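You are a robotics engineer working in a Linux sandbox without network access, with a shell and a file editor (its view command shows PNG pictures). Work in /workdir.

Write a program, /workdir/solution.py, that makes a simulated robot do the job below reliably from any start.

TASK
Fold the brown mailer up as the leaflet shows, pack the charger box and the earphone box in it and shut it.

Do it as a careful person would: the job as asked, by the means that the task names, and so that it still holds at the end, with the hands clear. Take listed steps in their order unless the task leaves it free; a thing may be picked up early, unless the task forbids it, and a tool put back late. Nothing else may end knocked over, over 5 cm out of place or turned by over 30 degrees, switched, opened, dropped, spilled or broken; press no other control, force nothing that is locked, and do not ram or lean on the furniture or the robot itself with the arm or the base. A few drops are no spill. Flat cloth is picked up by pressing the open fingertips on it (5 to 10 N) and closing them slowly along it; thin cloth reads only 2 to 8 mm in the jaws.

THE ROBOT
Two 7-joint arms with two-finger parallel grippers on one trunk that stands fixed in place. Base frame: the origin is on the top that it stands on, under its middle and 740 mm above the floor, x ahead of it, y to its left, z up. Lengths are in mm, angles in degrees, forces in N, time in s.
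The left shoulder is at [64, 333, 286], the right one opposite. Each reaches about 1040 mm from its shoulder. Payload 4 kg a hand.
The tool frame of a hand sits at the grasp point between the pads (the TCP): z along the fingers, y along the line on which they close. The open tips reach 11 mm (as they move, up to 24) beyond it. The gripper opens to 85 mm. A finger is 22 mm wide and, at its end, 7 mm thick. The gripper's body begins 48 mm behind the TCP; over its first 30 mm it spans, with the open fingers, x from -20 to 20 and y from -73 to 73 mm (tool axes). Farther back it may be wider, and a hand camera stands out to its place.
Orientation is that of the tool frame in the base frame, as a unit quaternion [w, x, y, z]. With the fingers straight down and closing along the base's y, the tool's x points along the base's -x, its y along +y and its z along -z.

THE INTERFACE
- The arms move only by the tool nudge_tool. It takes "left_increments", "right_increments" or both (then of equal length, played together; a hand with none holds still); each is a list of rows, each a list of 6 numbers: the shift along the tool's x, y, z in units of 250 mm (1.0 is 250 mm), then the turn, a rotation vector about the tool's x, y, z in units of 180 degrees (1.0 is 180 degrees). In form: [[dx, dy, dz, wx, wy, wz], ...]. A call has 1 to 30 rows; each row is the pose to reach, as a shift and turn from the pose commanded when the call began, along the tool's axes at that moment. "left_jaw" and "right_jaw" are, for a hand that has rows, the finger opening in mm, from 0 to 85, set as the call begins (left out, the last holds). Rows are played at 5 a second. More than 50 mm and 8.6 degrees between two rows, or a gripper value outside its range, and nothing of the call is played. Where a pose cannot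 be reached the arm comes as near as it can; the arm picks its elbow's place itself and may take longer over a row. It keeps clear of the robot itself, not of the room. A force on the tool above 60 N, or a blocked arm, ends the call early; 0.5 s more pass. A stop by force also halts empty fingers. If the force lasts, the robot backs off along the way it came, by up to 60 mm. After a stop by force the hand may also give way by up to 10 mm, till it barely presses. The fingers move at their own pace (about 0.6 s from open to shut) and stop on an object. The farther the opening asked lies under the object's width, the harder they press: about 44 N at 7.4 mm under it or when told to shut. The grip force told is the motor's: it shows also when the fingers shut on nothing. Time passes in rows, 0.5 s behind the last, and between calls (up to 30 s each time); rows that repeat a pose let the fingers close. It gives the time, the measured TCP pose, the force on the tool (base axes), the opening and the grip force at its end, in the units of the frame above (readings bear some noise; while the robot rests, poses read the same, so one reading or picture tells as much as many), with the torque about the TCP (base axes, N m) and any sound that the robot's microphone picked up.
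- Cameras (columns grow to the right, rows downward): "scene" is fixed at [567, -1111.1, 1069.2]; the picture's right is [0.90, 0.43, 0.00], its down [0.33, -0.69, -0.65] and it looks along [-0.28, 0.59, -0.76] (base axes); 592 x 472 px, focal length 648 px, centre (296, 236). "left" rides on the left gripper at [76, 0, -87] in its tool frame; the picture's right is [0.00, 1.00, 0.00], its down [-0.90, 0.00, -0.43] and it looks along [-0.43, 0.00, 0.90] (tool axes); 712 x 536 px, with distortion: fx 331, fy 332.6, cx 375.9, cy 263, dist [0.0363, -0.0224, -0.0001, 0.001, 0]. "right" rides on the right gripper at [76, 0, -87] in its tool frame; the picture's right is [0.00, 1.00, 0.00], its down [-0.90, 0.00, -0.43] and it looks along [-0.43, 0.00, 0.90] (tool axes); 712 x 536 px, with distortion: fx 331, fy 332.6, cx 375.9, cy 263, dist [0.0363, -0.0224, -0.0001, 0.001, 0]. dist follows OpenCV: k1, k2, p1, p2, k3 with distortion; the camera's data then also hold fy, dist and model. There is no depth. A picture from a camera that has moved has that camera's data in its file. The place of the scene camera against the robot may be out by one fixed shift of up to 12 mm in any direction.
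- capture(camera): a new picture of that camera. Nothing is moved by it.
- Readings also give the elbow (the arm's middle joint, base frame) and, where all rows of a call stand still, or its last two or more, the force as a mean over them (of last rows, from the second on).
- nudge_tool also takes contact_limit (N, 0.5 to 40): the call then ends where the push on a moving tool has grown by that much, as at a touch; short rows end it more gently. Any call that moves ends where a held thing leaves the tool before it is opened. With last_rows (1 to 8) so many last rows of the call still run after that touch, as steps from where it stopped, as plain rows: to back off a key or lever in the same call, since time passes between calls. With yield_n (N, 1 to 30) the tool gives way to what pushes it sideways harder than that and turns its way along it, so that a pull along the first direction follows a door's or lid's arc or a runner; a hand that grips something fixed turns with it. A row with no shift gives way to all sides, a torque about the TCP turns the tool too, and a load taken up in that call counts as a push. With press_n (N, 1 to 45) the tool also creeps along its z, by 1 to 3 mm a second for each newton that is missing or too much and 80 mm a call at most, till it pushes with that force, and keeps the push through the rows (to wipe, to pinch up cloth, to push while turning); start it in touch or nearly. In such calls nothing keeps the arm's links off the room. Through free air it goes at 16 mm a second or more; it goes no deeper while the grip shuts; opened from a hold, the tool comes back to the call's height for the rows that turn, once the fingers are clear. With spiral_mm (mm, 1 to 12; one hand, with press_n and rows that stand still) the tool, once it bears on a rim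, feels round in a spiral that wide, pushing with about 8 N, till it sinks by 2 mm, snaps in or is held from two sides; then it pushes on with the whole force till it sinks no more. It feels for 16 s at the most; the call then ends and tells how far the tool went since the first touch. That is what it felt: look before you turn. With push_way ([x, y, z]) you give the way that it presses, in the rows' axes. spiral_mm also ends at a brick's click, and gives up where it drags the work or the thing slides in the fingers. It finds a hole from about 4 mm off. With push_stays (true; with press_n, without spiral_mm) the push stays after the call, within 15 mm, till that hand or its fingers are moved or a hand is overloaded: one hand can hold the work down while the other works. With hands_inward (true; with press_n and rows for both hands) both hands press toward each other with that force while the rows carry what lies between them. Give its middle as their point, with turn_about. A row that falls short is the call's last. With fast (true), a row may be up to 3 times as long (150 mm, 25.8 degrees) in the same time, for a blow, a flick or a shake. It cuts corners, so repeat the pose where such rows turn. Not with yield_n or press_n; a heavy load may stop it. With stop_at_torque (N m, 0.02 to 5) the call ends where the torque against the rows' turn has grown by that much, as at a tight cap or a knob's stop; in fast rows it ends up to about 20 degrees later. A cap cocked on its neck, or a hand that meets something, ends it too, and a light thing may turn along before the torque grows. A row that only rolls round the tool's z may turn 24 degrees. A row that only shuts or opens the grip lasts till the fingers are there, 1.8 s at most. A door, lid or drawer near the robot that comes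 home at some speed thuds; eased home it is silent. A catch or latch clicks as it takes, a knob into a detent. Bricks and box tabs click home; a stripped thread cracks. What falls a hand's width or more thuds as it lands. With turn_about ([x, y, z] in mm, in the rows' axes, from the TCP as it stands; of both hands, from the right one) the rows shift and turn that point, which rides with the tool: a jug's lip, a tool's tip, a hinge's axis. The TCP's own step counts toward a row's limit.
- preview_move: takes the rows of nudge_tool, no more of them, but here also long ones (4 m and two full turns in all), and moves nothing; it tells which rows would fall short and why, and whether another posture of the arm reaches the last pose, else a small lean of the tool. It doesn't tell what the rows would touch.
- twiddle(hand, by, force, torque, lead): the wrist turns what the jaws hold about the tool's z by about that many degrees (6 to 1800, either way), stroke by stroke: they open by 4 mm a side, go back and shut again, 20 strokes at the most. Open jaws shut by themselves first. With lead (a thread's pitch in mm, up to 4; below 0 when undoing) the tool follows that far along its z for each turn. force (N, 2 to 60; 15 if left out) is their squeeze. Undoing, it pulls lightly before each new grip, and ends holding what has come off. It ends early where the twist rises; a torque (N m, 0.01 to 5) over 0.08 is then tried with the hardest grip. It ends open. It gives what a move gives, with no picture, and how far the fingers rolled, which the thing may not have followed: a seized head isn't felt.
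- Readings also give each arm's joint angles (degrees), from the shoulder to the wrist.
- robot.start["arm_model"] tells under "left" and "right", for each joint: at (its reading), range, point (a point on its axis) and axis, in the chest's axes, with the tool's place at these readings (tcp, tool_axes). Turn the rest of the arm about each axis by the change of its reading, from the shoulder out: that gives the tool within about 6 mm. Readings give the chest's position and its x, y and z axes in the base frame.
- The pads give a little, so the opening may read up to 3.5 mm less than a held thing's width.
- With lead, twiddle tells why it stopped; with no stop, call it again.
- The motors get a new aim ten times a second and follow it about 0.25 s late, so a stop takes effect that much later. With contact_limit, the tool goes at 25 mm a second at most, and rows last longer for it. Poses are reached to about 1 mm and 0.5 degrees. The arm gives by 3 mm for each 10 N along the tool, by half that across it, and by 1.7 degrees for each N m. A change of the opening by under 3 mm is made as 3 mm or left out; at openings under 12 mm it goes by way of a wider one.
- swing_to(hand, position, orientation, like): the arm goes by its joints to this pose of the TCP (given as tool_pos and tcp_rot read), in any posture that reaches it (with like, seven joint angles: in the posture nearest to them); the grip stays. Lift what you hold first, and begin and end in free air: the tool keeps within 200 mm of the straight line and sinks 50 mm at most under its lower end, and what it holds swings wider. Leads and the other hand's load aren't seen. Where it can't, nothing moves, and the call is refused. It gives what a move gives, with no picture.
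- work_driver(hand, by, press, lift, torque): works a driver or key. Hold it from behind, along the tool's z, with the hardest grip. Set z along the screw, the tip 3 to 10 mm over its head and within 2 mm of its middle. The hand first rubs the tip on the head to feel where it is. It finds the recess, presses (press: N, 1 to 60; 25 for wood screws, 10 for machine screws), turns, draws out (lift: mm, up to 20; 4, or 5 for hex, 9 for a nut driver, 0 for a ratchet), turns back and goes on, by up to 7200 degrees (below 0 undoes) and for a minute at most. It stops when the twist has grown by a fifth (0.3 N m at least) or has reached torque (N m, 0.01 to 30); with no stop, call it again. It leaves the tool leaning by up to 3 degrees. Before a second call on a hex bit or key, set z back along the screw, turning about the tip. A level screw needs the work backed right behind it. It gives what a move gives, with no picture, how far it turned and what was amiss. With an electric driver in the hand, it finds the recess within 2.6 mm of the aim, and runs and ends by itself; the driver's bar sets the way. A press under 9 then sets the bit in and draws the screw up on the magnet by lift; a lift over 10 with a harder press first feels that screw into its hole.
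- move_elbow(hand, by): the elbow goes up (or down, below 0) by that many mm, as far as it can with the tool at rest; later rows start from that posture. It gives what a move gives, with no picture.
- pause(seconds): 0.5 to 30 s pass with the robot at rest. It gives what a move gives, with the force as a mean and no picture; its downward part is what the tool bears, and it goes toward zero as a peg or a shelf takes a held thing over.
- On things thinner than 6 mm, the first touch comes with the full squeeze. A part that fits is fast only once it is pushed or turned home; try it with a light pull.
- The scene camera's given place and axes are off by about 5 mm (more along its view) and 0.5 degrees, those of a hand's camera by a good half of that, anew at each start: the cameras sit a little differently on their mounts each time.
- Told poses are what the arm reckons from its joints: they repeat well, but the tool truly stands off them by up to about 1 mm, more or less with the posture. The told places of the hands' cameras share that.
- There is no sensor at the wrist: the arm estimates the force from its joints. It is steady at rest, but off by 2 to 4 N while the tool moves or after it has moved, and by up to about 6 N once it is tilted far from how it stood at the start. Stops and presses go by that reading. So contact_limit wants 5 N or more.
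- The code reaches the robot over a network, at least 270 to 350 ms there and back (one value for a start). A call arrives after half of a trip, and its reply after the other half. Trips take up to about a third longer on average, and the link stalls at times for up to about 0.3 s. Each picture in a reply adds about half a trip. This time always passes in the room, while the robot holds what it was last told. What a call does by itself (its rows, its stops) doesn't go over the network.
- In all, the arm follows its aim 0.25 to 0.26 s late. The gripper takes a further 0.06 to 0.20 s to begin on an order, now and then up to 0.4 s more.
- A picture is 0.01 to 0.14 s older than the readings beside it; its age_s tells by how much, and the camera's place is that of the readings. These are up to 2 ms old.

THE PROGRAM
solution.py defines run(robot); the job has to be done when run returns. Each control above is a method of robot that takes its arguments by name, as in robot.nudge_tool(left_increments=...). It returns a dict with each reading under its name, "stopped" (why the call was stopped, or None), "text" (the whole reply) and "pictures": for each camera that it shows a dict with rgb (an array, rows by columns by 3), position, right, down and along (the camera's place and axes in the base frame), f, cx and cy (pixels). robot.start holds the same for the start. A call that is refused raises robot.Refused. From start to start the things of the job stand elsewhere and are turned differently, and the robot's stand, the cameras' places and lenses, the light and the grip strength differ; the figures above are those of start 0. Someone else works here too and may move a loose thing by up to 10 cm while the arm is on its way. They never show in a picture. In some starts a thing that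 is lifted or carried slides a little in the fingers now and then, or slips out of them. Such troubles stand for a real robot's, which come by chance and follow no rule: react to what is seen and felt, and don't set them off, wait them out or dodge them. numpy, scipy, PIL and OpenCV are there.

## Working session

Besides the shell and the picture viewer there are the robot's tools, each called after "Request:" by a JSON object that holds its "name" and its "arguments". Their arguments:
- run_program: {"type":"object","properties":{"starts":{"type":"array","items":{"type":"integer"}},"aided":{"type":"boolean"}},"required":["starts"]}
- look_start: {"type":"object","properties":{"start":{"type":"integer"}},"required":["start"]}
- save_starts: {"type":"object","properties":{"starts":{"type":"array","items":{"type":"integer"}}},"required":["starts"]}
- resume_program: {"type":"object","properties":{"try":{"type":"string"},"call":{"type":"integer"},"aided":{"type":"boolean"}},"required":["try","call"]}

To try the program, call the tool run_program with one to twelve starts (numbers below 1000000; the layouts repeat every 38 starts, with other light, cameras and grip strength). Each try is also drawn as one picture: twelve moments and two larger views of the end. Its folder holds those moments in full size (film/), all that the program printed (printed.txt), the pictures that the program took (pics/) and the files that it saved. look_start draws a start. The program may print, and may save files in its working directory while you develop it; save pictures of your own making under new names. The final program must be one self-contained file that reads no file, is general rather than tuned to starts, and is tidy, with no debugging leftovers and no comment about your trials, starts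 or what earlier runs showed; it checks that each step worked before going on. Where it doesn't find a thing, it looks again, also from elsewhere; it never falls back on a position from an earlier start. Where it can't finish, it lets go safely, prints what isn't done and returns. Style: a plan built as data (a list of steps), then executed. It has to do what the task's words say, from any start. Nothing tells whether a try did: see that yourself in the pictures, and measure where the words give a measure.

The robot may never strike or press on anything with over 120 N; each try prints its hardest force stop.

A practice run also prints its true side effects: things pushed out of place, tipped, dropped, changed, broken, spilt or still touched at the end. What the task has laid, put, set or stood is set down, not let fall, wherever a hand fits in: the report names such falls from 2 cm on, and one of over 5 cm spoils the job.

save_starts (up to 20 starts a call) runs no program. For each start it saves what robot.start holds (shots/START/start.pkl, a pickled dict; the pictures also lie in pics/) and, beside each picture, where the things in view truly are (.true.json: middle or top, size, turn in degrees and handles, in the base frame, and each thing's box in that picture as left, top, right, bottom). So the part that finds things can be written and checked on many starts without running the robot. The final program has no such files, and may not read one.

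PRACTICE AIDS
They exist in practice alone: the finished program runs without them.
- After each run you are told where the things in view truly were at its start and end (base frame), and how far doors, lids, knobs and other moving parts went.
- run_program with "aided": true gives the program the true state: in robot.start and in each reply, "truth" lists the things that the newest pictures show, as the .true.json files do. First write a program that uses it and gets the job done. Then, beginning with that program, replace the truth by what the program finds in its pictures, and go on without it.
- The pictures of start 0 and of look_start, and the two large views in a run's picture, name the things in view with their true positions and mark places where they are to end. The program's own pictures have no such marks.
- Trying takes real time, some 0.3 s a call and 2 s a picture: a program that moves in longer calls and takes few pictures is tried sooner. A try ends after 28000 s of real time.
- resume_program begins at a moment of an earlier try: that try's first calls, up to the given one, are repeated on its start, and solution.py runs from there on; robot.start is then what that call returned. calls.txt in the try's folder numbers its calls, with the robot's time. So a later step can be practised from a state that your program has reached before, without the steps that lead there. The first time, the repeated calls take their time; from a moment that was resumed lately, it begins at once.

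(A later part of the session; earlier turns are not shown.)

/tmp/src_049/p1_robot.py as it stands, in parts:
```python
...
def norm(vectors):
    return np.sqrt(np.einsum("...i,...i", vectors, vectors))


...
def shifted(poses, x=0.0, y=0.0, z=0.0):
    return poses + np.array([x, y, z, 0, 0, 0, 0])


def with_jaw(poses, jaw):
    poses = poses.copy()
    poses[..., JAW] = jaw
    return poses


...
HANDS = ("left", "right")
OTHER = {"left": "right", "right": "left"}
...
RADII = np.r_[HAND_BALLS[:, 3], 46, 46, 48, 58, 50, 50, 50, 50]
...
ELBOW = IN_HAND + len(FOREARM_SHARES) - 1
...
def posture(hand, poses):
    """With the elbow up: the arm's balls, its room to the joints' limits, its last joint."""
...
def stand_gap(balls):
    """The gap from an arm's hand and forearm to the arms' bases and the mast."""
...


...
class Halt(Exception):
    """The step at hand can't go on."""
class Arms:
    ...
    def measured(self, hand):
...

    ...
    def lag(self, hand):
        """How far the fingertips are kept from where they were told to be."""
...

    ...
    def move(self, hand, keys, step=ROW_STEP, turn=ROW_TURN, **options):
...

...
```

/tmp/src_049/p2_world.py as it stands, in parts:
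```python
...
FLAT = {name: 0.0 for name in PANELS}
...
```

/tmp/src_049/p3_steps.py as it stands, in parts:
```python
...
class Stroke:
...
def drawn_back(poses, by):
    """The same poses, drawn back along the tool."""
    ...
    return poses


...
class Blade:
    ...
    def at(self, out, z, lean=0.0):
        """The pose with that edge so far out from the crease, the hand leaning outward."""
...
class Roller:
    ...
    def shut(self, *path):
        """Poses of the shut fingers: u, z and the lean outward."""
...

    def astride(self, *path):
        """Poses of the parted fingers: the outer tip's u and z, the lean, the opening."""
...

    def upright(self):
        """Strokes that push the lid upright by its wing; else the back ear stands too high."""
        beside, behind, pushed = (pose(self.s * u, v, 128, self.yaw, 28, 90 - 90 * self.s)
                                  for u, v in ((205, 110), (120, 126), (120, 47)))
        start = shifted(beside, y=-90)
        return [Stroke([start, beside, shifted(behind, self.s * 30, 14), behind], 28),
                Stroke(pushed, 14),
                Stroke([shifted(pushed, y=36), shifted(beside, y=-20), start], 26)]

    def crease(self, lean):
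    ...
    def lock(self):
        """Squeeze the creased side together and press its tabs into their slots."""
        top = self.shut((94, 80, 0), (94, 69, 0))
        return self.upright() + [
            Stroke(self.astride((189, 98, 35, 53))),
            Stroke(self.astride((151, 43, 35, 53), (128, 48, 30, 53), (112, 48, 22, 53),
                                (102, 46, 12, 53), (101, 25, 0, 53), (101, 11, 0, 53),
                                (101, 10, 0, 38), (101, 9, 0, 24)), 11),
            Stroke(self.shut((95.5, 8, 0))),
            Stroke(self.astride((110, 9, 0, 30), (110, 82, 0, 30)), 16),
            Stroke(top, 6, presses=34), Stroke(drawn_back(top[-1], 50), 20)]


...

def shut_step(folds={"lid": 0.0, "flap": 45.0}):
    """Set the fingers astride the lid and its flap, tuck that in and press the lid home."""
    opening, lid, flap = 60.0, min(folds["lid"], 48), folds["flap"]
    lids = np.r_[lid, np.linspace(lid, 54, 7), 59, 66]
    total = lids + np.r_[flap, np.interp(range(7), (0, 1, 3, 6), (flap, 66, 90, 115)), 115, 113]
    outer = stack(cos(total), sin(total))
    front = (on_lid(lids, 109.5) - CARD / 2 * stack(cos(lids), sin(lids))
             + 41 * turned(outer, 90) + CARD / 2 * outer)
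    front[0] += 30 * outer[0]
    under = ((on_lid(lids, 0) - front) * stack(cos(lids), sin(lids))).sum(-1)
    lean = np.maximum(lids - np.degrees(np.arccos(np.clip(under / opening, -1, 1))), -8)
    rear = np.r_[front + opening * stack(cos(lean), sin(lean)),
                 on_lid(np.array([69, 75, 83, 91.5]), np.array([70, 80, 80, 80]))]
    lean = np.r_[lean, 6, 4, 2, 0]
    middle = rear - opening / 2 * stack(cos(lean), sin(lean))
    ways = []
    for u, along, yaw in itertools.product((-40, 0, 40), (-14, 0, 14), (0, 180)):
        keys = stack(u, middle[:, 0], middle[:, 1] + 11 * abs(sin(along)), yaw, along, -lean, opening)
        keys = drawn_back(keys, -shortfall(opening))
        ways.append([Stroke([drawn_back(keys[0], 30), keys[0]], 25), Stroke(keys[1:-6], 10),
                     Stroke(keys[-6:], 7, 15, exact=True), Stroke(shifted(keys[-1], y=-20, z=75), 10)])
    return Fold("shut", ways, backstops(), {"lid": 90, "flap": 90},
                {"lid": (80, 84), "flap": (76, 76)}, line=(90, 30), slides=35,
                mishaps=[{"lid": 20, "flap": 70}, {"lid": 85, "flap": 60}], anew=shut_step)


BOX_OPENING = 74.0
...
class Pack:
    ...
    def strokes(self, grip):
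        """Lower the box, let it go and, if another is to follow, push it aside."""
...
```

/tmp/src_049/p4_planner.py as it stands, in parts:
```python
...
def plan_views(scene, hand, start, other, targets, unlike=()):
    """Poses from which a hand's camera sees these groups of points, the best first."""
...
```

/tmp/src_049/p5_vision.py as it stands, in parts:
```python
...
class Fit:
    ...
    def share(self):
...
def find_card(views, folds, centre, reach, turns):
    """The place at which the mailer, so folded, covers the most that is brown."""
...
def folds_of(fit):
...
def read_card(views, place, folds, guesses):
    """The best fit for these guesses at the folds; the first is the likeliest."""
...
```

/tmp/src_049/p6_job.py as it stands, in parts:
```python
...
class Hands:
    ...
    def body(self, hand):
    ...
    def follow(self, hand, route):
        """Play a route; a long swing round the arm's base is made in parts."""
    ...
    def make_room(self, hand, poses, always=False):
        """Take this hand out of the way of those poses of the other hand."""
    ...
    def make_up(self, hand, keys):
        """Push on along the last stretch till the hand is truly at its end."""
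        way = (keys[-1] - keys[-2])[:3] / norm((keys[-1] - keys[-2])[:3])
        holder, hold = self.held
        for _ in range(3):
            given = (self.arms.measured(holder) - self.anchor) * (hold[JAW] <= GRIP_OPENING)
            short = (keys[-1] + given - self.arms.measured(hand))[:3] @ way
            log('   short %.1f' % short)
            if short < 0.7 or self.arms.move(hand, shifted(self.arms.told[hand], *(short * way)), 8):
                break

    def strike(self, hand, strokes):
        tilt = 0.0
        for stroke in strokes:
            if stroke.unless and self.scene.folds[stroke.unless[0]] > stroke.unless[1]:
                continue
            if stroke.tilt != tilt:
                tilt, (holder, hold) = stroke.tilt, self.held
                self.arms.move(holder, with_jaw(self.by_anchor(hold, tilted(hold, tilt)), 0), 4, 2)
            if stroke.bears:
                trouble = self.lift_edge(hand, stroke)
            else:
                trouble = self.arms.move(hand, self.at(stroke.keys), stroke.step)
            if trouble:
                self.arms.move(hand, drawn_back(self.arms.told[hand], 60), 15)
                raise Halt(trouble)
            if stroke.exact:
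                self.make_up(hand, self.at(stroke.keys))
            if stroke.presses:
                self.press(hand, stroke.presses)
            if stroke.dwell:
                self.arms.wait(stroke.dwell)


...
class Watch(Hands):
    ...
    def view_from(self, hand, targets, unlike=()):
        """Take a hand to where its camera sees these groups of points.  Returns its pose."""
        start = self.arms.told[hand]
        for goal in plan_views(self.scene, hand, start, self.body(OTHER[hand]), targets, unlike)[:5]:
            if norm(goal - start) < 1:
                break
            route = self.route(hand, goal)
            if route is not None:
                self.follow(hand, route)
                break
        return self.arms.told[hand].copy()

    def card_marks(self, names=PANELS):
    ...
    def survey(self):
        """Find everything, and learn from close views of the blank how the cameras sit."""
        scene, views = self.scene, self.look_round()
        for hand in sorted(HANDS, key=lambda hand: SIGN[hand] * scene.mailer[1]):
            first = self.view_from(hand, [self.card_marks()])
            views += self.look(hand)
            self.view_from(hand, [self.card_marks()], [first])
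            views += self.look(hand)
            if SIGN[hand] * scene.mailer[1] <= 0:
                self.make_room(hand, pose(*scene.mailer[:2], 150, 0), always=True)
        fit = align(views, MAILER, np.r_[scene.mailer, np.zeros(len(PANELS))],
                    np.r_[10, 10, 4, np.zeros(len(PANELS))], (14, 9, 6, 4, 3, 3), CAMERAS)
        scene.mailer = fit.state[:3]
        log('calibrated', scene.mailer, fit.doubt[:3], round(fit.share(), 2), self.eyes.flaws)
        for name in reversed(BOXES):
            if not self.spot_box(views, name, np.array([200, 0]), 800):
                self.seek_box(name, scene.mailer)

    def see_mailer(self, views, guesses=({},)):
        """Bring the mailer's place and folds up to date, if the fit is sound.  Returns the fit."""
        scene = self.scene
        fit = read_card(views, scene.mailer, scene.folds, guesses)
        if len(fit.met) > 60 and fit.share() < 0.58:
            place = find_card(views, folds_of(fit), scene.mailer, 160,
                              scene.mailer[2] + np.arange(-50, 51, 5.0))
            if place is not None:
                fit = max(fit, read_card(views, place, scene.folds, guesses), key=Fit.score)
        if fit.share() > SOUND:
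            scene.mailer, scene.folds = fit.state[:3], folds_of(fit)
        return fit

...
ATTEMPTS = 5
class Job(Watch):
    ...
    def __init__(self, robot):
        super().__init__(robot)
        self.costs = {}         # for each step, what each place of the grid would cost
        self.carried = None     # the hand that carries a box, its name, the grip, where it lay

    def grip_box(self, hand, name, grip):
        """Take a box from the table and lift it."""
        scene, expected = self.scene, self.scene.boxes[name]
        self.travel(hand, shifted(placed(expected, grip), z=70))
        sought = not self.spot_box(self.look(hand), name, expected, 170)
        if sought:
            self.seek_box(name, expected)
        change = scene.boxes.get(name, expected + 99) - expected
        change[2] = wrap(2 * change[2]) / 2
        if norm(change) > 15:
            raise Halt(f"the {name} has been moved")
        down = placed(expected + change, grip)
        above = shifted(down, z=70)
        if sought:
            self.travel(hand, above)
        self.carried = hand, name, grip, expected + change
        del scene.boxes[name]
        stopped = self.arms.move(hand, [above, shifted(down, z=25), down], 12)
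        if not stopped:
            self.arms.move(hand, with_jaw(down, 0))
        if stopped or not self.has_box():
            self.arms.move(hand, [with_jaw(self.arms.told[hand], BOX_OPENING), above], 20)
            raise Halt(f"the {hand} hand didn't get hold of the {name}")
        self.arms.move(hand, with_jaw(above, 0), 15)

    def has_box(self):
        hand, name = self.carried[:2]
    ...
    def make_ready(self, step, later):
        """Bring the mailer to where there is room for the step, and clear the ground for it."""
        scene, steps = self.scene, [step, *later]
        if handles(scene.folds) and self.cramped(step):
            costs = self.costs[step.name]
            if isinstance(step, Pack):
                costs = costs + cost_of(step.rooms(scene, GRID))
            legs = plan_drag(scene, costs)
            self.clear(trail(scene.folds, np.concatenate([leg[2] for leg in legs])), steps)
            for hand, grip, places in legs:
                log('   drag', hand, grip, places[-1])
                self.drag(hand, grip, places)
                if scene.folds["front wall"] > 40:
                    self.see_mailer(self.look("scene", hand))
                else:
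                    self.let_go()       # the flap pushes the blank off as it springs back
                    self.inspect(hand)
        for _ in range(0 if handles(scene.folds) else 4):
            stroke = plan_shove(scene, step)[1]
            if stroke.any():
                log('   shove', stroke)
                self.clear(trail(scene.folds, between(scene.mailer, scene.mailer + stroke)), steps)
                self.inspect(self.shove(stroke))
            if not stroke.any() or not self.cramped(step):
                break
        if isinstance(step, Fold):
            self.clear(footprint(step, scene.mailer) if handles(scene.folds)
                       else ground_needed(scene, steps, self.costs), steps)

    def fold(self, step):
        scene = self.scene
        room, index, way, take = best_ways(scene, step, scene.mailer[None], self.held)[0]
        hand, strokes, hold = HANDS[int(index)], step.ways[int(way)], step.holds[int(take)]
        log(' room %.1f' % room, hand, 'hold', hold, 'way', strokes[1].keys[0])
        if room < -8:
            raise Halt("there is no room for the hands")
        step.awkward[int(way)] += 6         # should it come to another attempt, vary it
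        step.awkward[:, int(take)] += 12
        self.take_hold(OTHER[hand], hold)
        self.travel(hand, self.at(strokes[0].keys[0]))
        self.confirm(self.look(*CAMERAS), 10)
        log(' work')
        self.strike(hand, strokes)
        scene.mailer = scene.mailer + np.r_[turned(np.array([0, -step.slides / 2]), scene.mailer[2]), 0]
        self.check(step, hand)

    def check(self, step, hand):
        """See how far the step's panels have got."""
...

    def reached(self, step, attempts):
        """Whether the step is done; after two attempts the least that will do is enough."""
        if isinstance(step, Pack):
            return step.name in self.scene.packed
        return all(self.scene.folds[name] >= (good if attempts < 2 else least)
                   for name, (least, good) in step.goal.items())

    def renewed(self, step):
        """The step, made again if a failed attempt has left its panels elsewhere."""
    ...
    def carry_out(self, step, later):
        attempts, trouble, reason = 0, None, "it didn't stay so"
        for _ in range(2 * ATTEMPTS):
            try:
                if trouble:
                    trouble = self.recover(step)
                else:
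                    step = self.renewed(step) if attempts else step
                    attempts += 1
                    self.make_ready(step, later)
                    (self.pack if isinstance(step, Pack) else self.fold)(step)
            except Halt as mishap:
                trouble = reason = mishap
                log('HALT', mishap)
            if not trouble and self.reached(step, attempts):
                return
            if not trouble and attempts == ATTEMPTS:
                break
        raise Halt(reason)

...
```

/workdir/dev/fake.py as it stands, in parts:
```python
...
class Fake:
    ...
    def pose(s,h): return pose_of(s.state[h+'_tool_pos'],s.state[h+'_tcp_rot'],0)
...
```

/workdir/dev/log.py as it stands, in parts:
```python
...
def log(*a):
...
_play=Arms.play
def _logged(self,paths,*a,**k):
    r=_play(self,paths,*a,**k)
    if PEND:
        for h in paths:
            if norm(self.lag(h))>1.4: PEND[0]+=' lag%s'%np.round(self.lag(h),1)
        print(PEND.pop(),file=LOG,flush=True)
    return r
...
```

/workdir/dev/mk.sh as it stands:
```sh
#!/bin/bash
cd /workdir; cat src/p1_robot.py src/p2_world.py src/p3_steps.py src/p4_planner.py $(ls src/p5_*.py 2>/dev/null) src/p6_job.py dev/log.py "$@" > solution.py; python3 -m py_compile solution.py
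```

```bash
cd /workdir; for n in 116 118 120 124 126 127 143 146; do echo "### $n"; awk '/== shut/ {p=1} p' runs/049_start$n/log.txt | grep " room\| L3 \| R3 \| L2[0-9] g[56]\| R2[0-9] g[56]\| L1[0-9] g[56]\| R1[0-9] g[56]\|see " | head -8 | sed 's/ L[bf]e=[0-9]*//g; s/ R[bf]e=[0-9]*//g; s/ [LR][iot]=[0-9]*//g; s/nudge//' | cut -c1-170; done
```

```text
### 116
 room 19.6 right hold [ 50.   69.6  42.  270.   32.9  19.    0. ] way [ 41.5  57.4 196.6   0.  -14.    8.   60. ]
  #413 997s  R20 g61.2 l[0 0 0] r[0 0 2] M321,279,2 y60 t0 B=89 F=89 Lw=88 Rw=92 T=41  
   see [414, 415, 416] 0.2s 0.73 n504 lead99 err [-0.7 -1.1  0.1] 
  #417 1001s  R3 g61.2 l[0 0 0] r[0 -1 0] M321,279,2 y60 t0 B=89 F=89 Lw=88 Rw=92 T=41  
  #418 1006s  R20 g60.0 l[-2 1 1] r[2 -4 2] M318,280,2 y60 t0 B=91 F=89 Lid=56 Lw=88 Rw=92 T=108   lag[-2.5  2.1  0.2]
  #419 1009s  R13 g59.2 l[0 0 0] r[0 0 3] M344,268,2 y58 t0 B=91 F=89 Lid=89 Lw=89 Rw=92 T=89   lag[-0.5 -0.6 -1.7]
  #425 1035s  R13 g59.2 l[0 0 0] r[0 1 0] M344,268,2 y58 t0 B=91 F=89 Lid=91 Lw=89 Rw=92 T=88  
   see [426, 427] 1.0s 0.71 n525 lead99 err [0.  0.6 0.3] 
### 118
 room 25.2 left hold [-50.   69.6  42.   90.  -32.9  19.    0. ] way [-41.5  57.4 196.6 180.   14.    8.   60. ]
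  #408 969s  L19 g60.8 l[0 2 0] r[-2 -1 0] M241,-118,2 y150 t0 B=89 F=90 Lw=90 Rw=91 T=42  
   see [409, 410, 411] 0.2s 0.74 n403 lead99 err [-0.   1.1  0.5] 
  #412 972s  L3 g60.8 l[0 1 0] r[-1 -1 0] M241,-118,2 y150 t0 B=89 F=90 Lw=90 Rw=91 T=42  
  #413 977s  L20 g61.2 l[1 4 3] r[-3 -3 1] M240,-120,2 y150 t0 B=91 F=90 Lid=54 Lw=90 Rw=90 T=109  
  #414 981s  L13 g66.8 l[-6 3 39] r[-2 -1 1] M256,-97,2 y152 t0 B=91 F=89 Lid=59 Lw=90 Rw=90 T=100   lag[  3.1   9.1 -23.9]
  #419 1005s  L13 g58.8 l[1 0 1] r[-1 -1 1] M253,-2,2 y167 t0 B=91 F=89 Lid=56 Lw=90 Rw=90 T=60  
   see [421, 422] 1.7s 0.72 n343 lead77 err [0.6 2.4 0.4] 
### 120
 room 25.3 left hold [-50.   69.6  42.   90.  -32.9  19.    0. ] way [-41.5  57.4 196.6 180.   14.    8.   60. ]
  #422 1005s  L13 g61.2 l[0 0 1] r[0 1 -1] M239,-121,2 y150 t0 B=89 F=90 Lid=-1 Lw=91 Rw=91 T=43   lag[-0.5  0.3  1.7]
   see [423, 424, 425] 0.2s 0.72 n360 lead99 err [ 1.8 -0.7  0.5] 
  #426 1009s  L3 g61.2 l[0 -1 2] r[0 1 -1] M239,-121,2 y150 t0 B=89 F=90 Lid=-1 Lw=91 Rw=91 T=43  
  #427 1014s  L20 g61.7 l[0 2 3] r[0 -1 0] M238,-122,2 y150 t0 B=91 F=90 Lid=54 Lw=91 Rw=91 T=113  
  #428 1017s  L13 g61.2 l[1 -1 5] r[0 0 0] M253,-100,2 y153 t0 B=90 F=89 Lid=88 Lw=91 Rw=91 T=91   lag[ 1.1  2.1 -2.4]
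  #435 1044s  L11 g60.5 l[0 0 1] r[0 0 0] M253,-100,2 y153 t0 B=90 F=89 Lid=91 Lw=91 Rw=91 T=88  
   see [436, 437] 0.9s 0.79 n486 lead17 err [ 2.  -0.7 -0.1] 
### 124
 room 23.9 right hold [50.  68.4 42.  90.  19.  32.9  0. ] way [ 41.5  57.4 196.6 180.  -14.    8.   60. ]
  #397 934s  R12 g61.2 l[-1 0 1] r[0 -2 0] M358,-318,2 y90 t0 B=89 F=90 Lid=-1 Lw=90 Rw=91 T=41  
   see [399, 400, 401] 0.2s 0.80 n408 lead99 err [-0.2 -1.7  0.6] Rfe 81/89
  #402 939s  R3 g61.2 l[-1 0 1] r[-1 -1 0] M358,-318,2 y90 t0 B=89 F=90 Lid=-1 Lw=90 Rw=91 T=41  
  #403 944s  R20 g60.1 l[-3 0 1] r[2 0 4] M354,-319,2 y91 t0 B=91 F=90 Lid=54 Lw=90 Rw=91 T=106   lag[-2.1  1.4 -1.1]
  #404 948s  R13 g59.1 l[-1 0 1] r[1 0 3] M375,-318,2 y86 t0 B=91 F=89 Lid=89 Lw=90 Rw=91 T=89   lag[ 0.3  1.1 -1.1]
  #408 970s  R13 g59.1 l[-1 0 1] r[-3 -1 0] M375,-318,2 y86 t0 B=90 F=89 Lid=91 Lw=90 Rw=91 T=88   lag[-0.8  0.1 -1.4]
   see [410, 411] 0.8s 0.74 n466 lead64 err [ 0.1  0.3 -0.4] Rfe 81/89
### 126
 room 24.9 left hold [-50.   69.6  42.   90.  -32.9  19.    0. ] way [-41.5  57.4 196.6 180.   14.    8.   60. ]
  #434 1006s  L18 g61.2 l[0 -1 0] r[-1 0 1] M239,-119,2 y150 t0 B=89 F=90 Lid=-1 Lw=91 Rw=90 T=43  
   see [435, 436, 437] 0.1s 0.74 n217 lead99 err [1.6 0.1 0.3] 
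  #438 1010s  L3 g61.2 l[0 0 -1] r[0 0 1] M239,-119,2 y150 t0 B=89 F=90 Lid=-1 Lw=91 Rw=90 T=43  
  #439 1015s  L20 g62.1 l[2 0 2] r[-2 -1 1] M238,-120,2 y150 t0 B=91 F=90 Lid=52 Lw=90 Rw=90 T=110   lag[-1.   0.4 -1.5]
  #440 1019s  L13 g63.9 l[2 1 11] r[0 0 1] M255,-96,2 y152 t0 B=91 F=89 Lid=77 Lw=90 Rw=90 T=100   lag[-0.7  2.6 -8.9]
  #445 1043s  L13 g60.0 l[0 -1 0] r[0 0 0] M253,-99,2 y151 t0 B=90 F=89 Lid=91 Lw=90 Rw=90 T=88  
   see [447, 448] 0.7s 0.81 n207 lead30 err [-1.4  0.1 -0.2] 
### 127
 room 29.3 left hold [-50.   69.6  42.   90.  -32.9  19.    0. ] way [-41.5  57.4 196.6 180.   14.    8.   60. ]
  #432 992s  L13 g60.3 l[0 0 -2] r[-2 0 1] M359,-240,2 y120 t0 B=89 F=90 Lw=90 Rw=91 T=42   lag[-0.9 -0.8  1.4]
   see [433, 434, 435] 0.2s 0.79 n402 lead99 err [ 1.2  1.4 -0. ] T 36/42
  #436 996s  L3 g60.3 l[0 1 -1] r[-2 0 1] M359,-240,2 y120 t0 B=89 F=90 Lw=90 Rw=91 T=42  
  #437 1001s  L20 g61.2 l[4 2 0] r[-3 -1 1] M357,-240,2 y119 t0 B=91 F=90 Lid=54 Lw=90 Rw=91 T=106   lag[-1.9 -1.7 -1.1]
  #438 1004s  L13 g60.3 l[2 0 0] r[-1 -1 1] M374,-234,2 y124 t0 B=91 F=89 Lid=90 Lw=90 Rw=91 T=89  
  #442 1028s  L17 g60.3 l[2 1 -2] r[-1 -1 0] M374,-234,2 y124 t0 B=90 F=89 Lid=91 Lw=90 Rw=91 T=88  
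   see [443, 444] 0.9s 0.80 n502 lead41 err [0.3 0.3 0.6] Rfe 83/89
### 143
 room 21.7 right hold [50.  68.4 42.  90.  19.  32.9  0. ] way [ 40.   57.4 193.8   0.    0.    8.   60. ]
  #413 982s  R15 g61.2 l[-2 0 1] r[0 0 0] M320,-280,2 y90 t0 B=89 F=89 Lid=-1 Lw=87 Rw=91 T=42  
   see [414, 415, 416] 0.2s 0.73 n416 lead99 err [ 0.5 -0.9 -0.7] 
  #417 985s  R3 g61.2 l[-2 0 1] r[-1 0 0] M320,-280,2 y90 t0 B=89 F=89 Lid=-1 Lw=87 Rw=91 T=42  
  #418 990s  R20 g60.8 l[-4 0 1] r[2 0 5] M317,-281,2 y90 t0 B=91 F=89 Lid=53 Lw=88 Rw=91 T=106   lag[-2.5 -0.3 -2.1]
  #419 994s  R13 g59.2 l[-2 0 1] r[0 0 3] M341,-281,2 y87 t0 B=91 F=89 Lid=89 Lw=89 Rw=91 T=89   lag[-1.3 -0.3 -1.7]
  #423 1017s  R13 g59.2 l[-2 0 1] r[-1 2 0] M341,-281,2 y87 t0 B=91 F=89 Lid=91 Lw=89 Rw=91 T=88  
   see [424, 425] 0.9s 0.76 n448 lead29 err [-1.5 -1.  -0.3] 
### 146
 room 27.4 right hold [50.  69.6 42.  90.  32.9 19.   0. ] way [ 40.   57.4 193.8   0.    0.    8.   60. ]
  #409 961s  R10 g59.8 l[0 1 -1] r[0 0 0] M237,1,2 y30 t0 B=89 F=90 Lid=-1 Lw=89 Rw=91 T=43  
   see [410, 411, 412] 0.2s 0.70 n499 lead99 err [ 0.7  1.2 -0.1] 
  #413 965s  R3 g59.8 l[0 1 -1] r[0 -1 0] M237,1,2 y30 t0 B=89 F=90 Lid=-1 Lw=89 Rw=91 T=43   lag[ 1.4 -1.  -0.6]
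  #414 970s  R21 g60.9 l[-2 3 -1] r[1 -5 3] M234,4,2 y31 t0 B=91 F=90 Lid=56 Lw=89 Rw=91 T=108  
  #415 973s  R13 g59.8 l[-2 1 -1] r[1 0 3] M244,-8,2 y26 t0 B=91 F=89 Lid=91 Lw=89 Rw=91 T=88  
  #418 994s  R10 g59.8 l[-2 1 -1] r[0 -1 0] M244,-8,2 y26 t0 B=91 F=89 Lid=91 Lw=89 Rw=91 T=88  
   see [419, 420] 1.0s 0.70 n583 lead60 err [1.5 0.8 0.1] Rfe 81/89
```

```bash
cd /workdir; python3 - <<'E'
import re
def sub(f,a,b):
    s=open(f).read(); assert s.count(a)==1,(f,a,s.count(a)); open(f,'w').write(s.replace(a,b))
P3='src/p3_steps.py'; P6='src/p6_job.py'
sub(P3,'''        """Strokes that push the lid upright by its wing; else the back ear stands too high."""
        beside, behind, pushed = (pose(self.s * u, v, 128, self.yaw, 28, 90 - 90 * self.s)
                                  for u, v in ((205, 110), (120, 126), (120, 47)))
        start = shifted(beside, y=-90)
        return [Stroke([start, beside, shifted(behind, self.s * 30, 14), behind], 28),
                Stroke(pushed, 14),
                Stroke([shifted(pushed, y=36), shifted(beside, y=-20), start], 26)]
''','''        """Strokes that set the lid upright by its wing, first from before, then from behind.

        If it leans forward, the wing bars the side; if backward, the back ear stands too high.
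        """
        def by_wing(*path):
            u, v = np.array(path, float).T
            return pose(self.s * u, v, 128, self.yaw, 28, 90 - 90 * self.s)
        return [Stroke(by_wing((205, 20), (135, 20), (120, 34), (120, 49)), 22),
                Stroke(by_wing((135, 34), (190, 40), (205, 110), (150, 140), (120, 126)), 28),
                Stroke(by_wing((120, 71)), 14, 3),
                Stroke(by_wing((120, 88), (205, 90), (205, 20)), 26)]
''')
sub(P3,'''        top = self.shut((94, 80, 0), (94, 69, 0))
''','''        top = self.shut((94, 80, 0), (94, 69, 0))
        sliding = with_jaw(self.shut((95.5, 17, 0), (95.5, 0, 0)), 5)
''')
sub(P3,'''                                (102, 46, 12, 53), (101, 25, 0, 53), (101, 11, 0, 53),
                                (101, 10, 0, 38), (101, 9, 0, 24)), 11),
            Stroke(self.shut((95.5, 8, 0))),
            Stroke(self.astride((110, 9, 0, 30), (110, 82, 0, 30)), 16),
''','''                                (102, 46, 12, 53), (101, 25, 0, 53), (101, 15, 0, 53),
                                (101, 15, 0, 38), (101, 15, 0, 24)), 11),
            Stroke(sliding[0]), Stroke(sliding[1], 3),
            Stroke(self.astride((110, 12, 0, 30), (110, 82, 0, 30)), 16),
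''')
sub(P3,'''"""Squeeze the creased side together and press its tabs into their slots."""''','''"""Squeeze the creased side, draw its inner wall down and press the tabs home."""''')
sub(P3,'(flap, 66, 90, 115)), 115, 113]','(flap, 68, 94, 121)), 121, 117]')
sub(P3,'Stroke(keys[-6:], 7, 15, exact=True), Stroke(shifted(keys[-1], y=-20, z=75), 10)])','''Stroke(keys[-6:], 7, 15, exact=True),
                     Stroke([shifted(keys[-1], y=-20, z=z) for z in (75, 130)], 12)])''')
sub(P3,'''def shut_step(folds={"lid": 0.0, "flap": 45.0}):
    """Set the fingers astride the lid and its flap, tuck that in and press the lid home."""
    opening, lid, flap = 60.0, min(folds["lid"], 48), folds["flap"]
''','''def shut_step(folds=FLAT):
    """Set the fingers astride the lid and its flap, tuck that in and press the lid home."""
    opening, lid, flap = 60.0, min(folds["lid"], 48), max(folds["flap"], 45)
''')
sub(P6,'''        """Push on along the last stretch till the hand is truly at its end."""
''','''        """Push on till the hand is truly at the last key.  Returns what went wrong, or None."""
''')
sub(P6,'''            if short < 0.7 or self.arms.move(hand, shifted(self.arms.told[hand], *(short * way)), 8):
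                break
''','''            if short > 16:
                return "the card didn't give way"
            if short < 0.7 or self.arms.move(hand, shifted(self.arms.told[hand], *(short * way)), 8):
                break
        return None
''')
sub(P6,'''            if trouble:
                self.arms.move(hand, drawn_back(self.arms.told[hand], 60), 15)
                raise Halt(trouble)
            if stroke.exact:
                self.make_up(hand, self.at(stroke.keys))
''','''            if stroke.exact and not trouble:
                trouble = self.make_up(hand, self.at(stroke.keys))
            if trouble:
                here = self.arms.told[hand]
                self.arms.move(hand, drawn_back(here, max(strokes[-1].keys[-1, Z] - here[Z], 60)), 15)
                raise Halt(trouble)
''')
sub(P6,'''        start = self.arms.told[hand]
        for goal in plan_views(self.scene, hand, start, self.body(OTHER[hand]), targets, unlike)[:5]:
            if norm(goal - start) < 1:
                break
            route = self.route(hand, goal)
            if route is not None:
                self.follow(hand, route)
                break
        return self.arms.told[hand].copy()
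''','''        told = self.arms.told
        for goal in plan_views(self.scene, hand, told[hand], self.body(OTHER[hand]), targets, unlike)[:5]:
            if norm(goal - told[hand]) < 1:
                break
            route = self.route(hand, goal)
            if route is not None:
                with suppress(Halt):    # a look from short of the goal is still a look
                    self.follow(hand, route)
                break
        return told[hand].copy()
''')
sub(P6,'''                self.make_room(hand, pose(*scene.mailer[:2], 150, 0), always=True)
        fit = align''','''                with suppress(Halt):
                    self.make_room(hand, pose(*scene.mailer[:2], 150, 0), always=True)
        fit = align''')
sub(P6,'''        if len(fit.met) > 60 and fit.share() < 0.58:
            place = find_card(views, folds_of(fit), scene.mailer, 160,
                              scene.mailer[2] + np.arange(-50, 51, 5.0))
            if place is not None:
                fit = max(fit, read_card(views, place, scene.folds, guesses), key=Fit.score)
''','''        poor = lambda: len(fit.met) > 60 and fit.share() < 0.6
        if poor() and scene.folds["back wall"] > 20:        # the lid may have sunk or risen
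            name = "lid" if scene.folds["right outer wall"] > 78 else "back wall"
            fit = max(fit, *(read_card(views, scene.mailer, {**scene.folds, name: scene.folds[name] + by},
                                       guesses) for by in (-22, -11, 11)), key=Fit.score)
        if poor():                                          # the mailer may have been moved
            place = find_card(views, folds_of(fit), scene.mailer, 160,
                              scene.mailer[2] + np.arange(-50, 51, 5.0))
            if place is not None:
                fit = max(fit, read_card(views, place, scene.folds, guesses), key=Fit.score)
''')
sub(P6,'''        stopped = self.arms.move(hand, [above, shifted(down, z=25), down], 12)
        if not stopped:
            self.arms.move(hand, with_jaw(down, 0))
        if stopped or not self.has_box():
            self.arms.move(hand, [with_jaw(self.arms.told[hand], BOX_OPENING), above], 20)
            raise Halt(f"the {hand} hand didn't get hold of the {name}")
        self.arms.move(hand, with_jaw(above, 0), 15)
''','''        stopped = self.arms.move(hand, [above, shifted(down, z=25), down], 12)
        if not stopped and self.arms.lag(hand)[Z] > -5:
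            self.arms.move(hand, with_jaw(down, 0))
        if self.has_box():
            self.arms.move(hand, with_jaw(above, 0), 15)
        if not self.has_box():
            self.arms.move(hand, [with_jaw(self.arms.told[hand], BOX_OPENING), above], 20)
            raise Halt(f"the {hand} hand didn't get hold of the {name}")
''')
sub(P6,'''        self.carried = None     # the hand that carries a box, its name, the grip, where it lay
''','''        self.carried = None     # the hand that carries a box, its name, the grip, where it lay
        self.attempts = 0       # how often the step at hand has been worked
''')
sub(P6,'''        log(' work')
        self.strike(hand, strokes)
''','''        log(' work')
        self.attempts += 1
        self.strike(hand, strokes)
''')
sub(P6,'''        log(' work')
        self.strike(hand, step.strokes(grip))
''','''        log(' work')
        self.attempts += 1
        self.strike(hand, step.strokes(grip))
''')
sub(P6,'''        if isinstance(step, Fold):
            self.check(step, hand)
''','''        if isinstance(step, Fold) and self.attempts:
            self.check(step, hand)
''')
sub(P6,'def reached(self, step, attempts):','def reached(self, step):')
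sub(P6,'(good if attempts < 2 else least)','(good if self.attempts < 2 else least)')
sub(P6,'''        attempts, trouble, reason = 0, None, "it didn't stay so"
        for _ in range(2 * ATTEMPTS):
''','''        self.attempts, trouble, reason = 0, None, "it didn't stay so"
        for _ in range(4 * ATTEMPTS):
''')
sub(P6,'''                    step = self.renewed(step) if attempts else step
                    attempts += 1
''','''                    step = self.renewed(step) if self.attempts else step
''')
sub(P6,'''            if not trouble and self.reached(step, attempts):
                return
            if not trouble and attempts == ATTEMPTS:
''','''            if not trouble and self.reached(step):
                return
            if not trouble and self.attempts == ATTEMPTS:
''')
sub('dev/log.py','''    r=_play(self,paths,*a,**k)
''','''    r=_play(self,paths,*a,**k)
    if "robot's body" in self.reading['text']:
        B={h:posture(h,self.measured(h))[0] for h in HANDS}; G=norm(B['left'][:,None]-B['right'])-RADII[:,None]-RADII
        log('   BODY mutual',G.min(),np.unravel_index(G.argmin(),G.shape),'stand',[stand_gap(B[h]) for h in HANDS],[(self.measured(h),np.array(self.reading[h+'_joint angles']),B[h][ELBOW]-self.reading[h+'_elbow']) for h in HANDS])
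''')
E
cat dev/fake.py; cat dev/vt.py | head -50
```

```text
# dry run on a kinematic fake robot with a ray-cast world: python3 dev/fake.py K [blind]
import sys,time,pickle,os,traceback
for f in ('p1_robot','p2_world','p3_steps','p4_planner','p5_vision','p6_job'): exec(compile(open(f'/workdir/src/{f}.py').read(),f,'exec'))
np.set_printoptions(precision=1,suppress=True,linewidth=200)
LAY=pickle.load(open('/workdir/dev/lay.pkl','rb'))
RAYS={}
class Fake:
    class Refused(Exception): pass
    def __init__(s,k,render=True):
        s.start=pickle.load(open(f'/workdir/shots/{k}/start.pkl','rb')); s.state={k:v for k,v in s.start.items() if k!='pictures'}; s.n=0; s.t=0; s.pics=0
        s.state['stopped']=None; s.state['text']=''; L=LAY[k]; s.cams=s.start['pictures']
        s.w=Scene(L['table'],L['leaflet'],L['brown mailer'].copy()); s.box={n:(L[n].copy(),0) for n in BOXES}; s.inhand=None; s.grip=None; s.render=render; s.lastpics=[]
        if render: s.start={**s.start,'pictures':{c:s.picture(c) for c in CAMERAS}}
    def pose(s,h): return pose_of(s.state[h+'_tool_pos'],s.state[h+'_tcp_rot'],0)
    def nudge_tool(s,**k):
        s.n+=1; st=s.state=dict(s.state); dt=0
        for h in HANDS:
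            if h+'_increments' in k:
                rows=np.array(k[h+'_increments']); R=Rotation.from_quat(np.roll(st[h+'_tcp_rot'],-1)); dt=len(rows)*0.2+0.9; assert len(rows)<=30
                d=np.diff(np.r_[np.zeros((1,6)),rows],axis=0); assert norm(d[:,:3]).max()*250<50, d
                rr=Rotation.from_rotvec(np.r_[np.zeros((1,3)),rows[:,3:]]*np.pi); assert np.degrees((rr[:-1].inv()*rr[1:]).magnitude()).max()<8.6, np.degrees((rr[:-1].inv()*rr[1:]).magnitude())
                if h+'_jaw' in k:
                    assert 0<=k[h+'_jaw']<=85
                    st[h+'_finger_gap']=max(k[h+'_jaw'],2); p=s.pose(h)
                    if k[h+'_jaw']==0:
                        for n,(b,z) in s.box.items():
                            if z==0 and p[Z]<20 and norm(p[:2]-b[:2])<40:
                                g=placed(np.array([0,0,-b[2]]),shifted(p,*-b[:2])); s.inhand=(h,n,g); st[h+'_finger_gap']=BOXES[n][1]-1
                        q=to_local(s.w.mailer,p[:3])
                        if abs(q[0])<5 and abs(q[2]-GRIP_HEIGHT)<3: s.grip=(h,q,p[YAW]-s.w.mailer[2])
                    else:
                        if s.grip and s.grip[0]==h: s.grip=None
                        if s.inhand and s.inhand[0]==h:
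                            _,n,g=s.inhand; s.inhand=None; t=p[YAW]-g[YAW]; b=np.r_[p[:2]-turned(g,t),t]; q=to_local(s.w.mailer,b*[1,1,0])
                            s.box[n]=(np.r_[q[:2]+[22*(q[0]>0),0],t-s.w.mailer[2]],3) if (abs(q[:2])<TRAY[:2]).all() else (b,0)
                st[h+'_tool_pos']=st[h+'_tool_pos']+R.apply(rows[-1,:3]*250)
                st[h+'_tcp_rot']=np.roll((R*rr[-1]).as_quat(),1)
                p=s.pose(h); b,room,j7=posture(h,p)
                if room<-10: log('   !! room',h,room,p)
                st[h+'_elbow']=b[ELBOW]; st[h+'_joint angles']=[0]*6+[SIGN[h]*j7]
                st[h+'_contact_force']=[0,0,HOLD_FORCE*(p[Z]<-3 or 50<p[Z]<72)]
                if s.grip and s.grip[0]==h and s.dragging:
                    t=p[YAW]-s.grip[2]; s.w.mailer=np.r_[p[:2]-turned(s.grip[1],t),t]
        s.t+=dt; return st
    dragging=False
    def pause(s,seconds): s.t+=seconds+.4; return s.state
    def move_elbow(s,**k): s.t+=2; return s.state
    def capture(s,camera):
        s.t+=.6; s.pics+=1; return {'pictures':{camera:s.picture(camera)} if s.render else {}}
    def picture(s,c):
        P=dict(s.cams[c])
        if c!='scene':
            R=Rotation.from_quat(np.roll(s.state[c+'_tcp_rot'],-1)).as_matrix()
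            P.update(position=s.state[c+'_tool_pos']+R@[76,0,-87],right=R@[0,1,0],down=R@[-cos(25.5),0,-sin(25.5)],along=R@[-sin(25.5),0,cos(25.5)])
        H,W=P['rgb'].shape[:2]
        if c not in RAYS:
            K=np.array([[P['f'],0,P['cx']],[0,P.get('fy',P['f']),P['cy']],[0,0,1.]]); g=np.float32(stack(*np.meshgrid(np.arange(W),np.arange(H)))).reshape(-1,1,2)
            u=cv2.undistortPoints(g,K,np.array(P.get('dist',np.zeros(5)),float)).reshape(H,W,2); RAYS[c]=np.float32(stack(u[...,0],u[...,1],1))
        A=np.float32([P['right'],P['down'],P['along']]); D=RAYS[c]@A; o=np.float32(P['position'])
        im=np.tile(np.float32([120,115,80]),(H,W,1)); zb=np.full((H,W),1e9,np.float32); v=View(c,P,np.zeros((0,4)),{c:np.zeros(6)})
        def poly(Q,col,tex=False):
            Q=np.float32(Q); n=np.cross(Q[1]-Q[0],Q[2]-Q[1]); n/=norm(n); sl=np.s_[:,:]
            if ((Q-o)@A[2]).min()>30:
                px=v.project(along_sides(Q,40)[0].tolist()+Q.tolist()+0*o if 0 else np.r_[along_sides(Q,40)[0],Q])[0]; lo=np.maximum(px.min(0)-6,0).astype(int); hi=np.maximum(px.max(0)+6,0).astype(int); sl=np.s_[lo[1]:hi[1],lo[0]:hi[0]]
            d=D[sl]; t=((Q[0]-o)@n)/(d@n+1e-9); X_=o+t[...,None]*d; ok=(t>0)&(t<zb[sl])
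            for a,b in zip(Q,np.roll(Q,-1,0)): ok&=(X_-a)@np.cross(n,b-a)>=-1e-3
            m=n*np.sign((o-Q[0])@n); cc=np.float32(col)*(.72+.28*(m@[.45,.3,.84]))*np.ones(ok.shape+(1,),np.float32)
            if tex: cc*=1-.3*(np.sin((X_-Q[0])@(Q[1]-Q[0])/norm(Q[1]-Q[0])*.8)>.3)[...,None]*(norm(X_-Q.mean(0))<30)[...,None]
            im[sl][ok]=cc[ok]; zb[sl][ok]=t[ok]
        w=s.w; poly(to_base(w.table,rectangle(TABLE,0)),[120,120,122]); poly(to_base(w.leaflet,board((-1,1),(0,265))[[0,1,3,2]]),[200,200,200])
        for x in(-.64,0,.64):
            for z in(42,120,196): poly(to_base(w.leaflet,board((x-.15,x+.15),(z-20,z+20))[[0,1,3,2]]-[0,1,0]),[170,135,90])
        for n,(M,sh) in panel_frames(w.folds).items():
            if n:
                O=PANELS[n].outline; O=O[ConvexHull(O[:,:2]).vertices]
                for dz in(-1.4,1.4): poly(to_base(w.mailer,(O+dz*UP)@M.T+sh),[170,130,85])
        for n,(b,z) in s.box.items():
            for k,f in enumerate(np.array(box_faces(n))+z*UP):
                if s.inhand and s.inhand[1]==n: ax,og=Held(n,s.pose(s.inhand[0])).frame(s.inhand[2]); f=f@ax+og
                else: f=to_base(w.mailer,to_base(b,f)) if z else to_base(b,f)
                poly(f,[40,130,130] if n[0]=='e' else [215,215,215],k==0)
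        P['rgb']=np.uint8(np.clip(blurred(im,.7),0,255)); s.lastpics=(s.lastpics+[P['rgb']])[-6:]; return P
T0=time.time()
def log(*a): print('%4.0f %4.0f'%(R.t,time.time()-T0),*a,flush=True)
def wrapm(cls,name,f):
    old=getattr(cls,name); setattr(cls,name,lambda self,*a,**k:f(old,self,*a,**k))
def _drag(old,J,*a):
    J.take_hold(*a[:2]); R.dragging=True
    try: old(J,*a)
    finally: R.dragging=False
wrapm(Hands,'drag',_drag)
def _shove(old,J,st): h=old(J,st); R.w.mailer=R.w.mailer+st*.45; return h
wrapm(Hands,'shove',_shove)
def _fold(old,J,step): J.step=step; old(J,step); J.step=None
wrapm(Job,'fold',_fold)
def _strike(old,J,*a):
    old(J,*a)
    if getattr(J,'step',None): R.w.folds={**R.w.folds,**J.step.sets}
wrapm(Hands,'strike',_strike)
def _see(old,J,views,*a):
    if not R.render:
        J.scene.mailer,J.scene.folds=R.w.mailer.copy(),dict(R.w.folds); return Fit(np.r_[R.w.mailer,list(R.w.folds.values())],np.zeros(30),np.ones(99),99)
    t=time.time(); fit=old(J,views,*a)
    e={n:int(J.scene.folds[n]-R.w.folds[n]) for n in PANELS if abs(J.scene.folds[n]-R.w.folds[n])>4}
    log('   see',len(views),'%.1fs'%(time.time()-t),fit and '%.2f'%fit.share(),J.scene.mailer-R.w.mailer,e); return fit
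wrapm(Watch,'see_mailer',_see)
def _vf(old,J,h,*a):
    t=R.t; p=old(J,h,*a); log('   view',h,p,'%.0fs'%(R.t-t)); return p
wrapm(Watch,'view_from',_vf)
def _tr(old,J,hand,goal,load=None):
    try: old(J,hand,goal,load)
    except Halt:
        log('   no route',hand,J.arms.told[hand],goal,'other',J.arms.told[OTHER[hand]],'mailer',J.scene.mailer,air_room(J.scene,hand,np.array([J.arms.told[hand],goal]),J.body(OTHER[hand]),load))
        pickle.dump((J.scene.__dict__,hand,J.arms.told,goal,load),open(f'/tmp/noroute_{sys.argv[1]}.pkl','wb')); raise
wrapm(Hands,'travel',_tr)
if __name__=='__main__':
    R=Fake(int(sys.argv[1]),len(sys.argv)<3)
    if not R.render:
        def survey(J):
            sc=J.scene; a=J.arms; sc.table,sc.leaflet,sc.mailer=R.w.table,R.w.leaflet,R.w.mailer.copy(); sc.boxes={n:b.copy() for n,(b,z) in R.box.items()}
            a.play({h:a.path(h,[with_jaw(shifted(a.told[h],z=330-a.told[h][Z]),85),SURVEY[0]*[1,SIGN[h],1,SIGN[h],1,1,1],SURVEY[1]*[1,SIGN[h],1,SIGN[h],1,1,1]]) for h in HANDS})
        Watch.survey=survey
        def find_box(views,name,centre,reach,allowed,rise=0):
            b,z=R.box[name]
            return None if bool(z)!=bool(rise) else np.r_[to_base(R.w.mailer,b*[1,1,0])[:2],b[2]+R.w.mailer[2]] if z else b.copy()
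        def find_packed(views,name,mailer,others):
            b,z=R.box[name]; return b if z else None
        def align(views,shape,guess,*a): return Fit(guess,guess*0,np.zeros(1))
    _outlook=outlook
    def outlook(sc,steps):
        f=f'/tmp/outlook_{sys.argv[1]}.pkl'
        if not os.path.exists(f): pickle.dump(_outlook(sc,steps),open(f,'wb'))
        return pickle.load(open(f,'rb'))
    try: run(R)
    finally:
        log('END calls',R.n,'pics',R.pics)
        if R.render: cv2.imwrite('/tmp/v.png',np.vstack([np.hstack([cv2.resize(i,(356,268)) for i in R.lastpics[j:j+3]]) for j in(0,3)])[:,:,::-1])
import sys,time,pickle,json,glob
for f in ('p1_robot','p2_world','p3_steps','p4_planner','p5_vision'): exec(open(f'/workdir/src/{f}.py').read())
np.set_printoptions(precision=1,suppress=True,linewidth=200)
def log(*a): print(*a)
KS=(38,39,40,41,42,43,45,46,48,49,51,53)
def poses_of(r): return {h:pose_of(r[h+'_tool_pos'],r[h+'_tcp_rot'],r[h+'_finger_gap']) for h in HANDS}
def survey_views(k):
    data,truth=pickle.load(open(f'/workdir/runs/041_start{k}/data.pkl','rb'))
    flaws={c:np.zeros(6) for c in CAMERAS}
    views=[View(c,p,robot_balls(r,poses_of(r)),flaws) for c,p,r in data]
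    for c in CAMERAS:
        w=plain_grey([v for v in views if v.camera==c])
        for v in views:
            if v.camera==c: v.develop(w); v.white=w
    return views,{n:np.array([*t['centre'][:2],t['yaw']]) for n,t in truth.items() if 'centre' in t and 'yaw' in t}
def sheet(ims,cols,w=356):
    ims=[cv2.resize(np.uint8(np.clip(i,0,255)),(w,w*3//4),interpolation=cv2.INTER_AREA) for i in ims]
    while len(ims)%cols: ims.append(ims[0]*0)
    cv2.imwrite('/tmp/v.png',np.vstack([np.hstack(ims[i:i+cols]) for i in range(0,len(ims),cols)])[:,:,::-1])
def draw(v,shape,state,im=None,col=(0,255,255)):
    im=np.ascontiguousarray(np.uint8(np.clip(v.rgb*1.3,0,255))) if im is None else im
    P=shape.edges(state)[0]; px,ok=v.shows(P); ok&=shape.open_to(state,v.position)
    for p in px[ok]: cv2.circle(im,tuple(np.int32(np.round(p*8))),8,col,-1,cv2.LINE_AA,3)
    return im
def perr(a,b,mod=360): return None if a is None or b is None else np.r_[a[:2]-b[:2],(a[2]-b[2]+mod/2)%mod-mod/2]

from PIL import Image
class Run:
    def __init__(s,name):
        s.dir=f'/workdir/runs/{name}'; s.rec=pickle.load(open(s.dir+'/rec.pkl','rb')); s.calls=s.rec['calls']
        ids=sorted(s.rec['caps']); files=sorted(glob.glob(s.dir+'/pics/*.png'),key=lambda f:(int(f.split('/')[-1].split('_')[0]),f))
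        s.files={i:f[:-4] for i,f in zip(ids,files)}; assert all(f.endswith(i[1]) for i,f in s.files.items())
    def picture(s,id):
        f=s.files[id]; p=json.load(open(f+'.json')); p['rgb']=np.array(Image.open(f+'.png').convert('RGB')); return p
    def views(s,c,ids=None):
        vs=[]
        for id in ids or c['views']:
            r=s.rec['caps'][id]['reading']; v=View(id[1],s.picture(id),robot_balls(r,poses_of(r)),c['flaws']); v.develop(s.rec['greys'][id[1]]); v.id=id; vs.append(v)
        L=c['scene']['leaflet']
        hide(vs,to_base(L,board(np.linspace(-1,1,22),range(0,266,17))),16)
        return vs
def tstate(c): return np.r_[c['truth']['mailer'],[c['truth']['folds'][n] for n in NAMES]]

def overlay(v,state,w=520,h=400,shape=None,reach=3):
    shape=shape or MAILER
    P=shape.edges(state)[0]; px=v.project(P)[0]
    rows,found,normals,scale,cl=matches(v,shape,state,reach); rim=shape.sight(state,v.position)[1].any(-1)[rows]
    q=px[rows] if len(rows)>5 else np.array([[0,0],v.rgb.shape[1::-1]])
    lo=q.min(0)-12; hi=q.max(0)+12; k=min(w/(hi-lo)[0],h/(hi-lo)[1]); o=(lo+hi)/2-np.array([w,h])/2/k
    im=cv2.warpAffine(np.uint8(np.clip(v.rgb*(150/np.percentile(v.rgb,70)),0,255)),np.array([[k,0,-k*o[0]],[0,k,-k*o[1]]]),(w,h),flags=cv2.INTER_CUBIC)
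```

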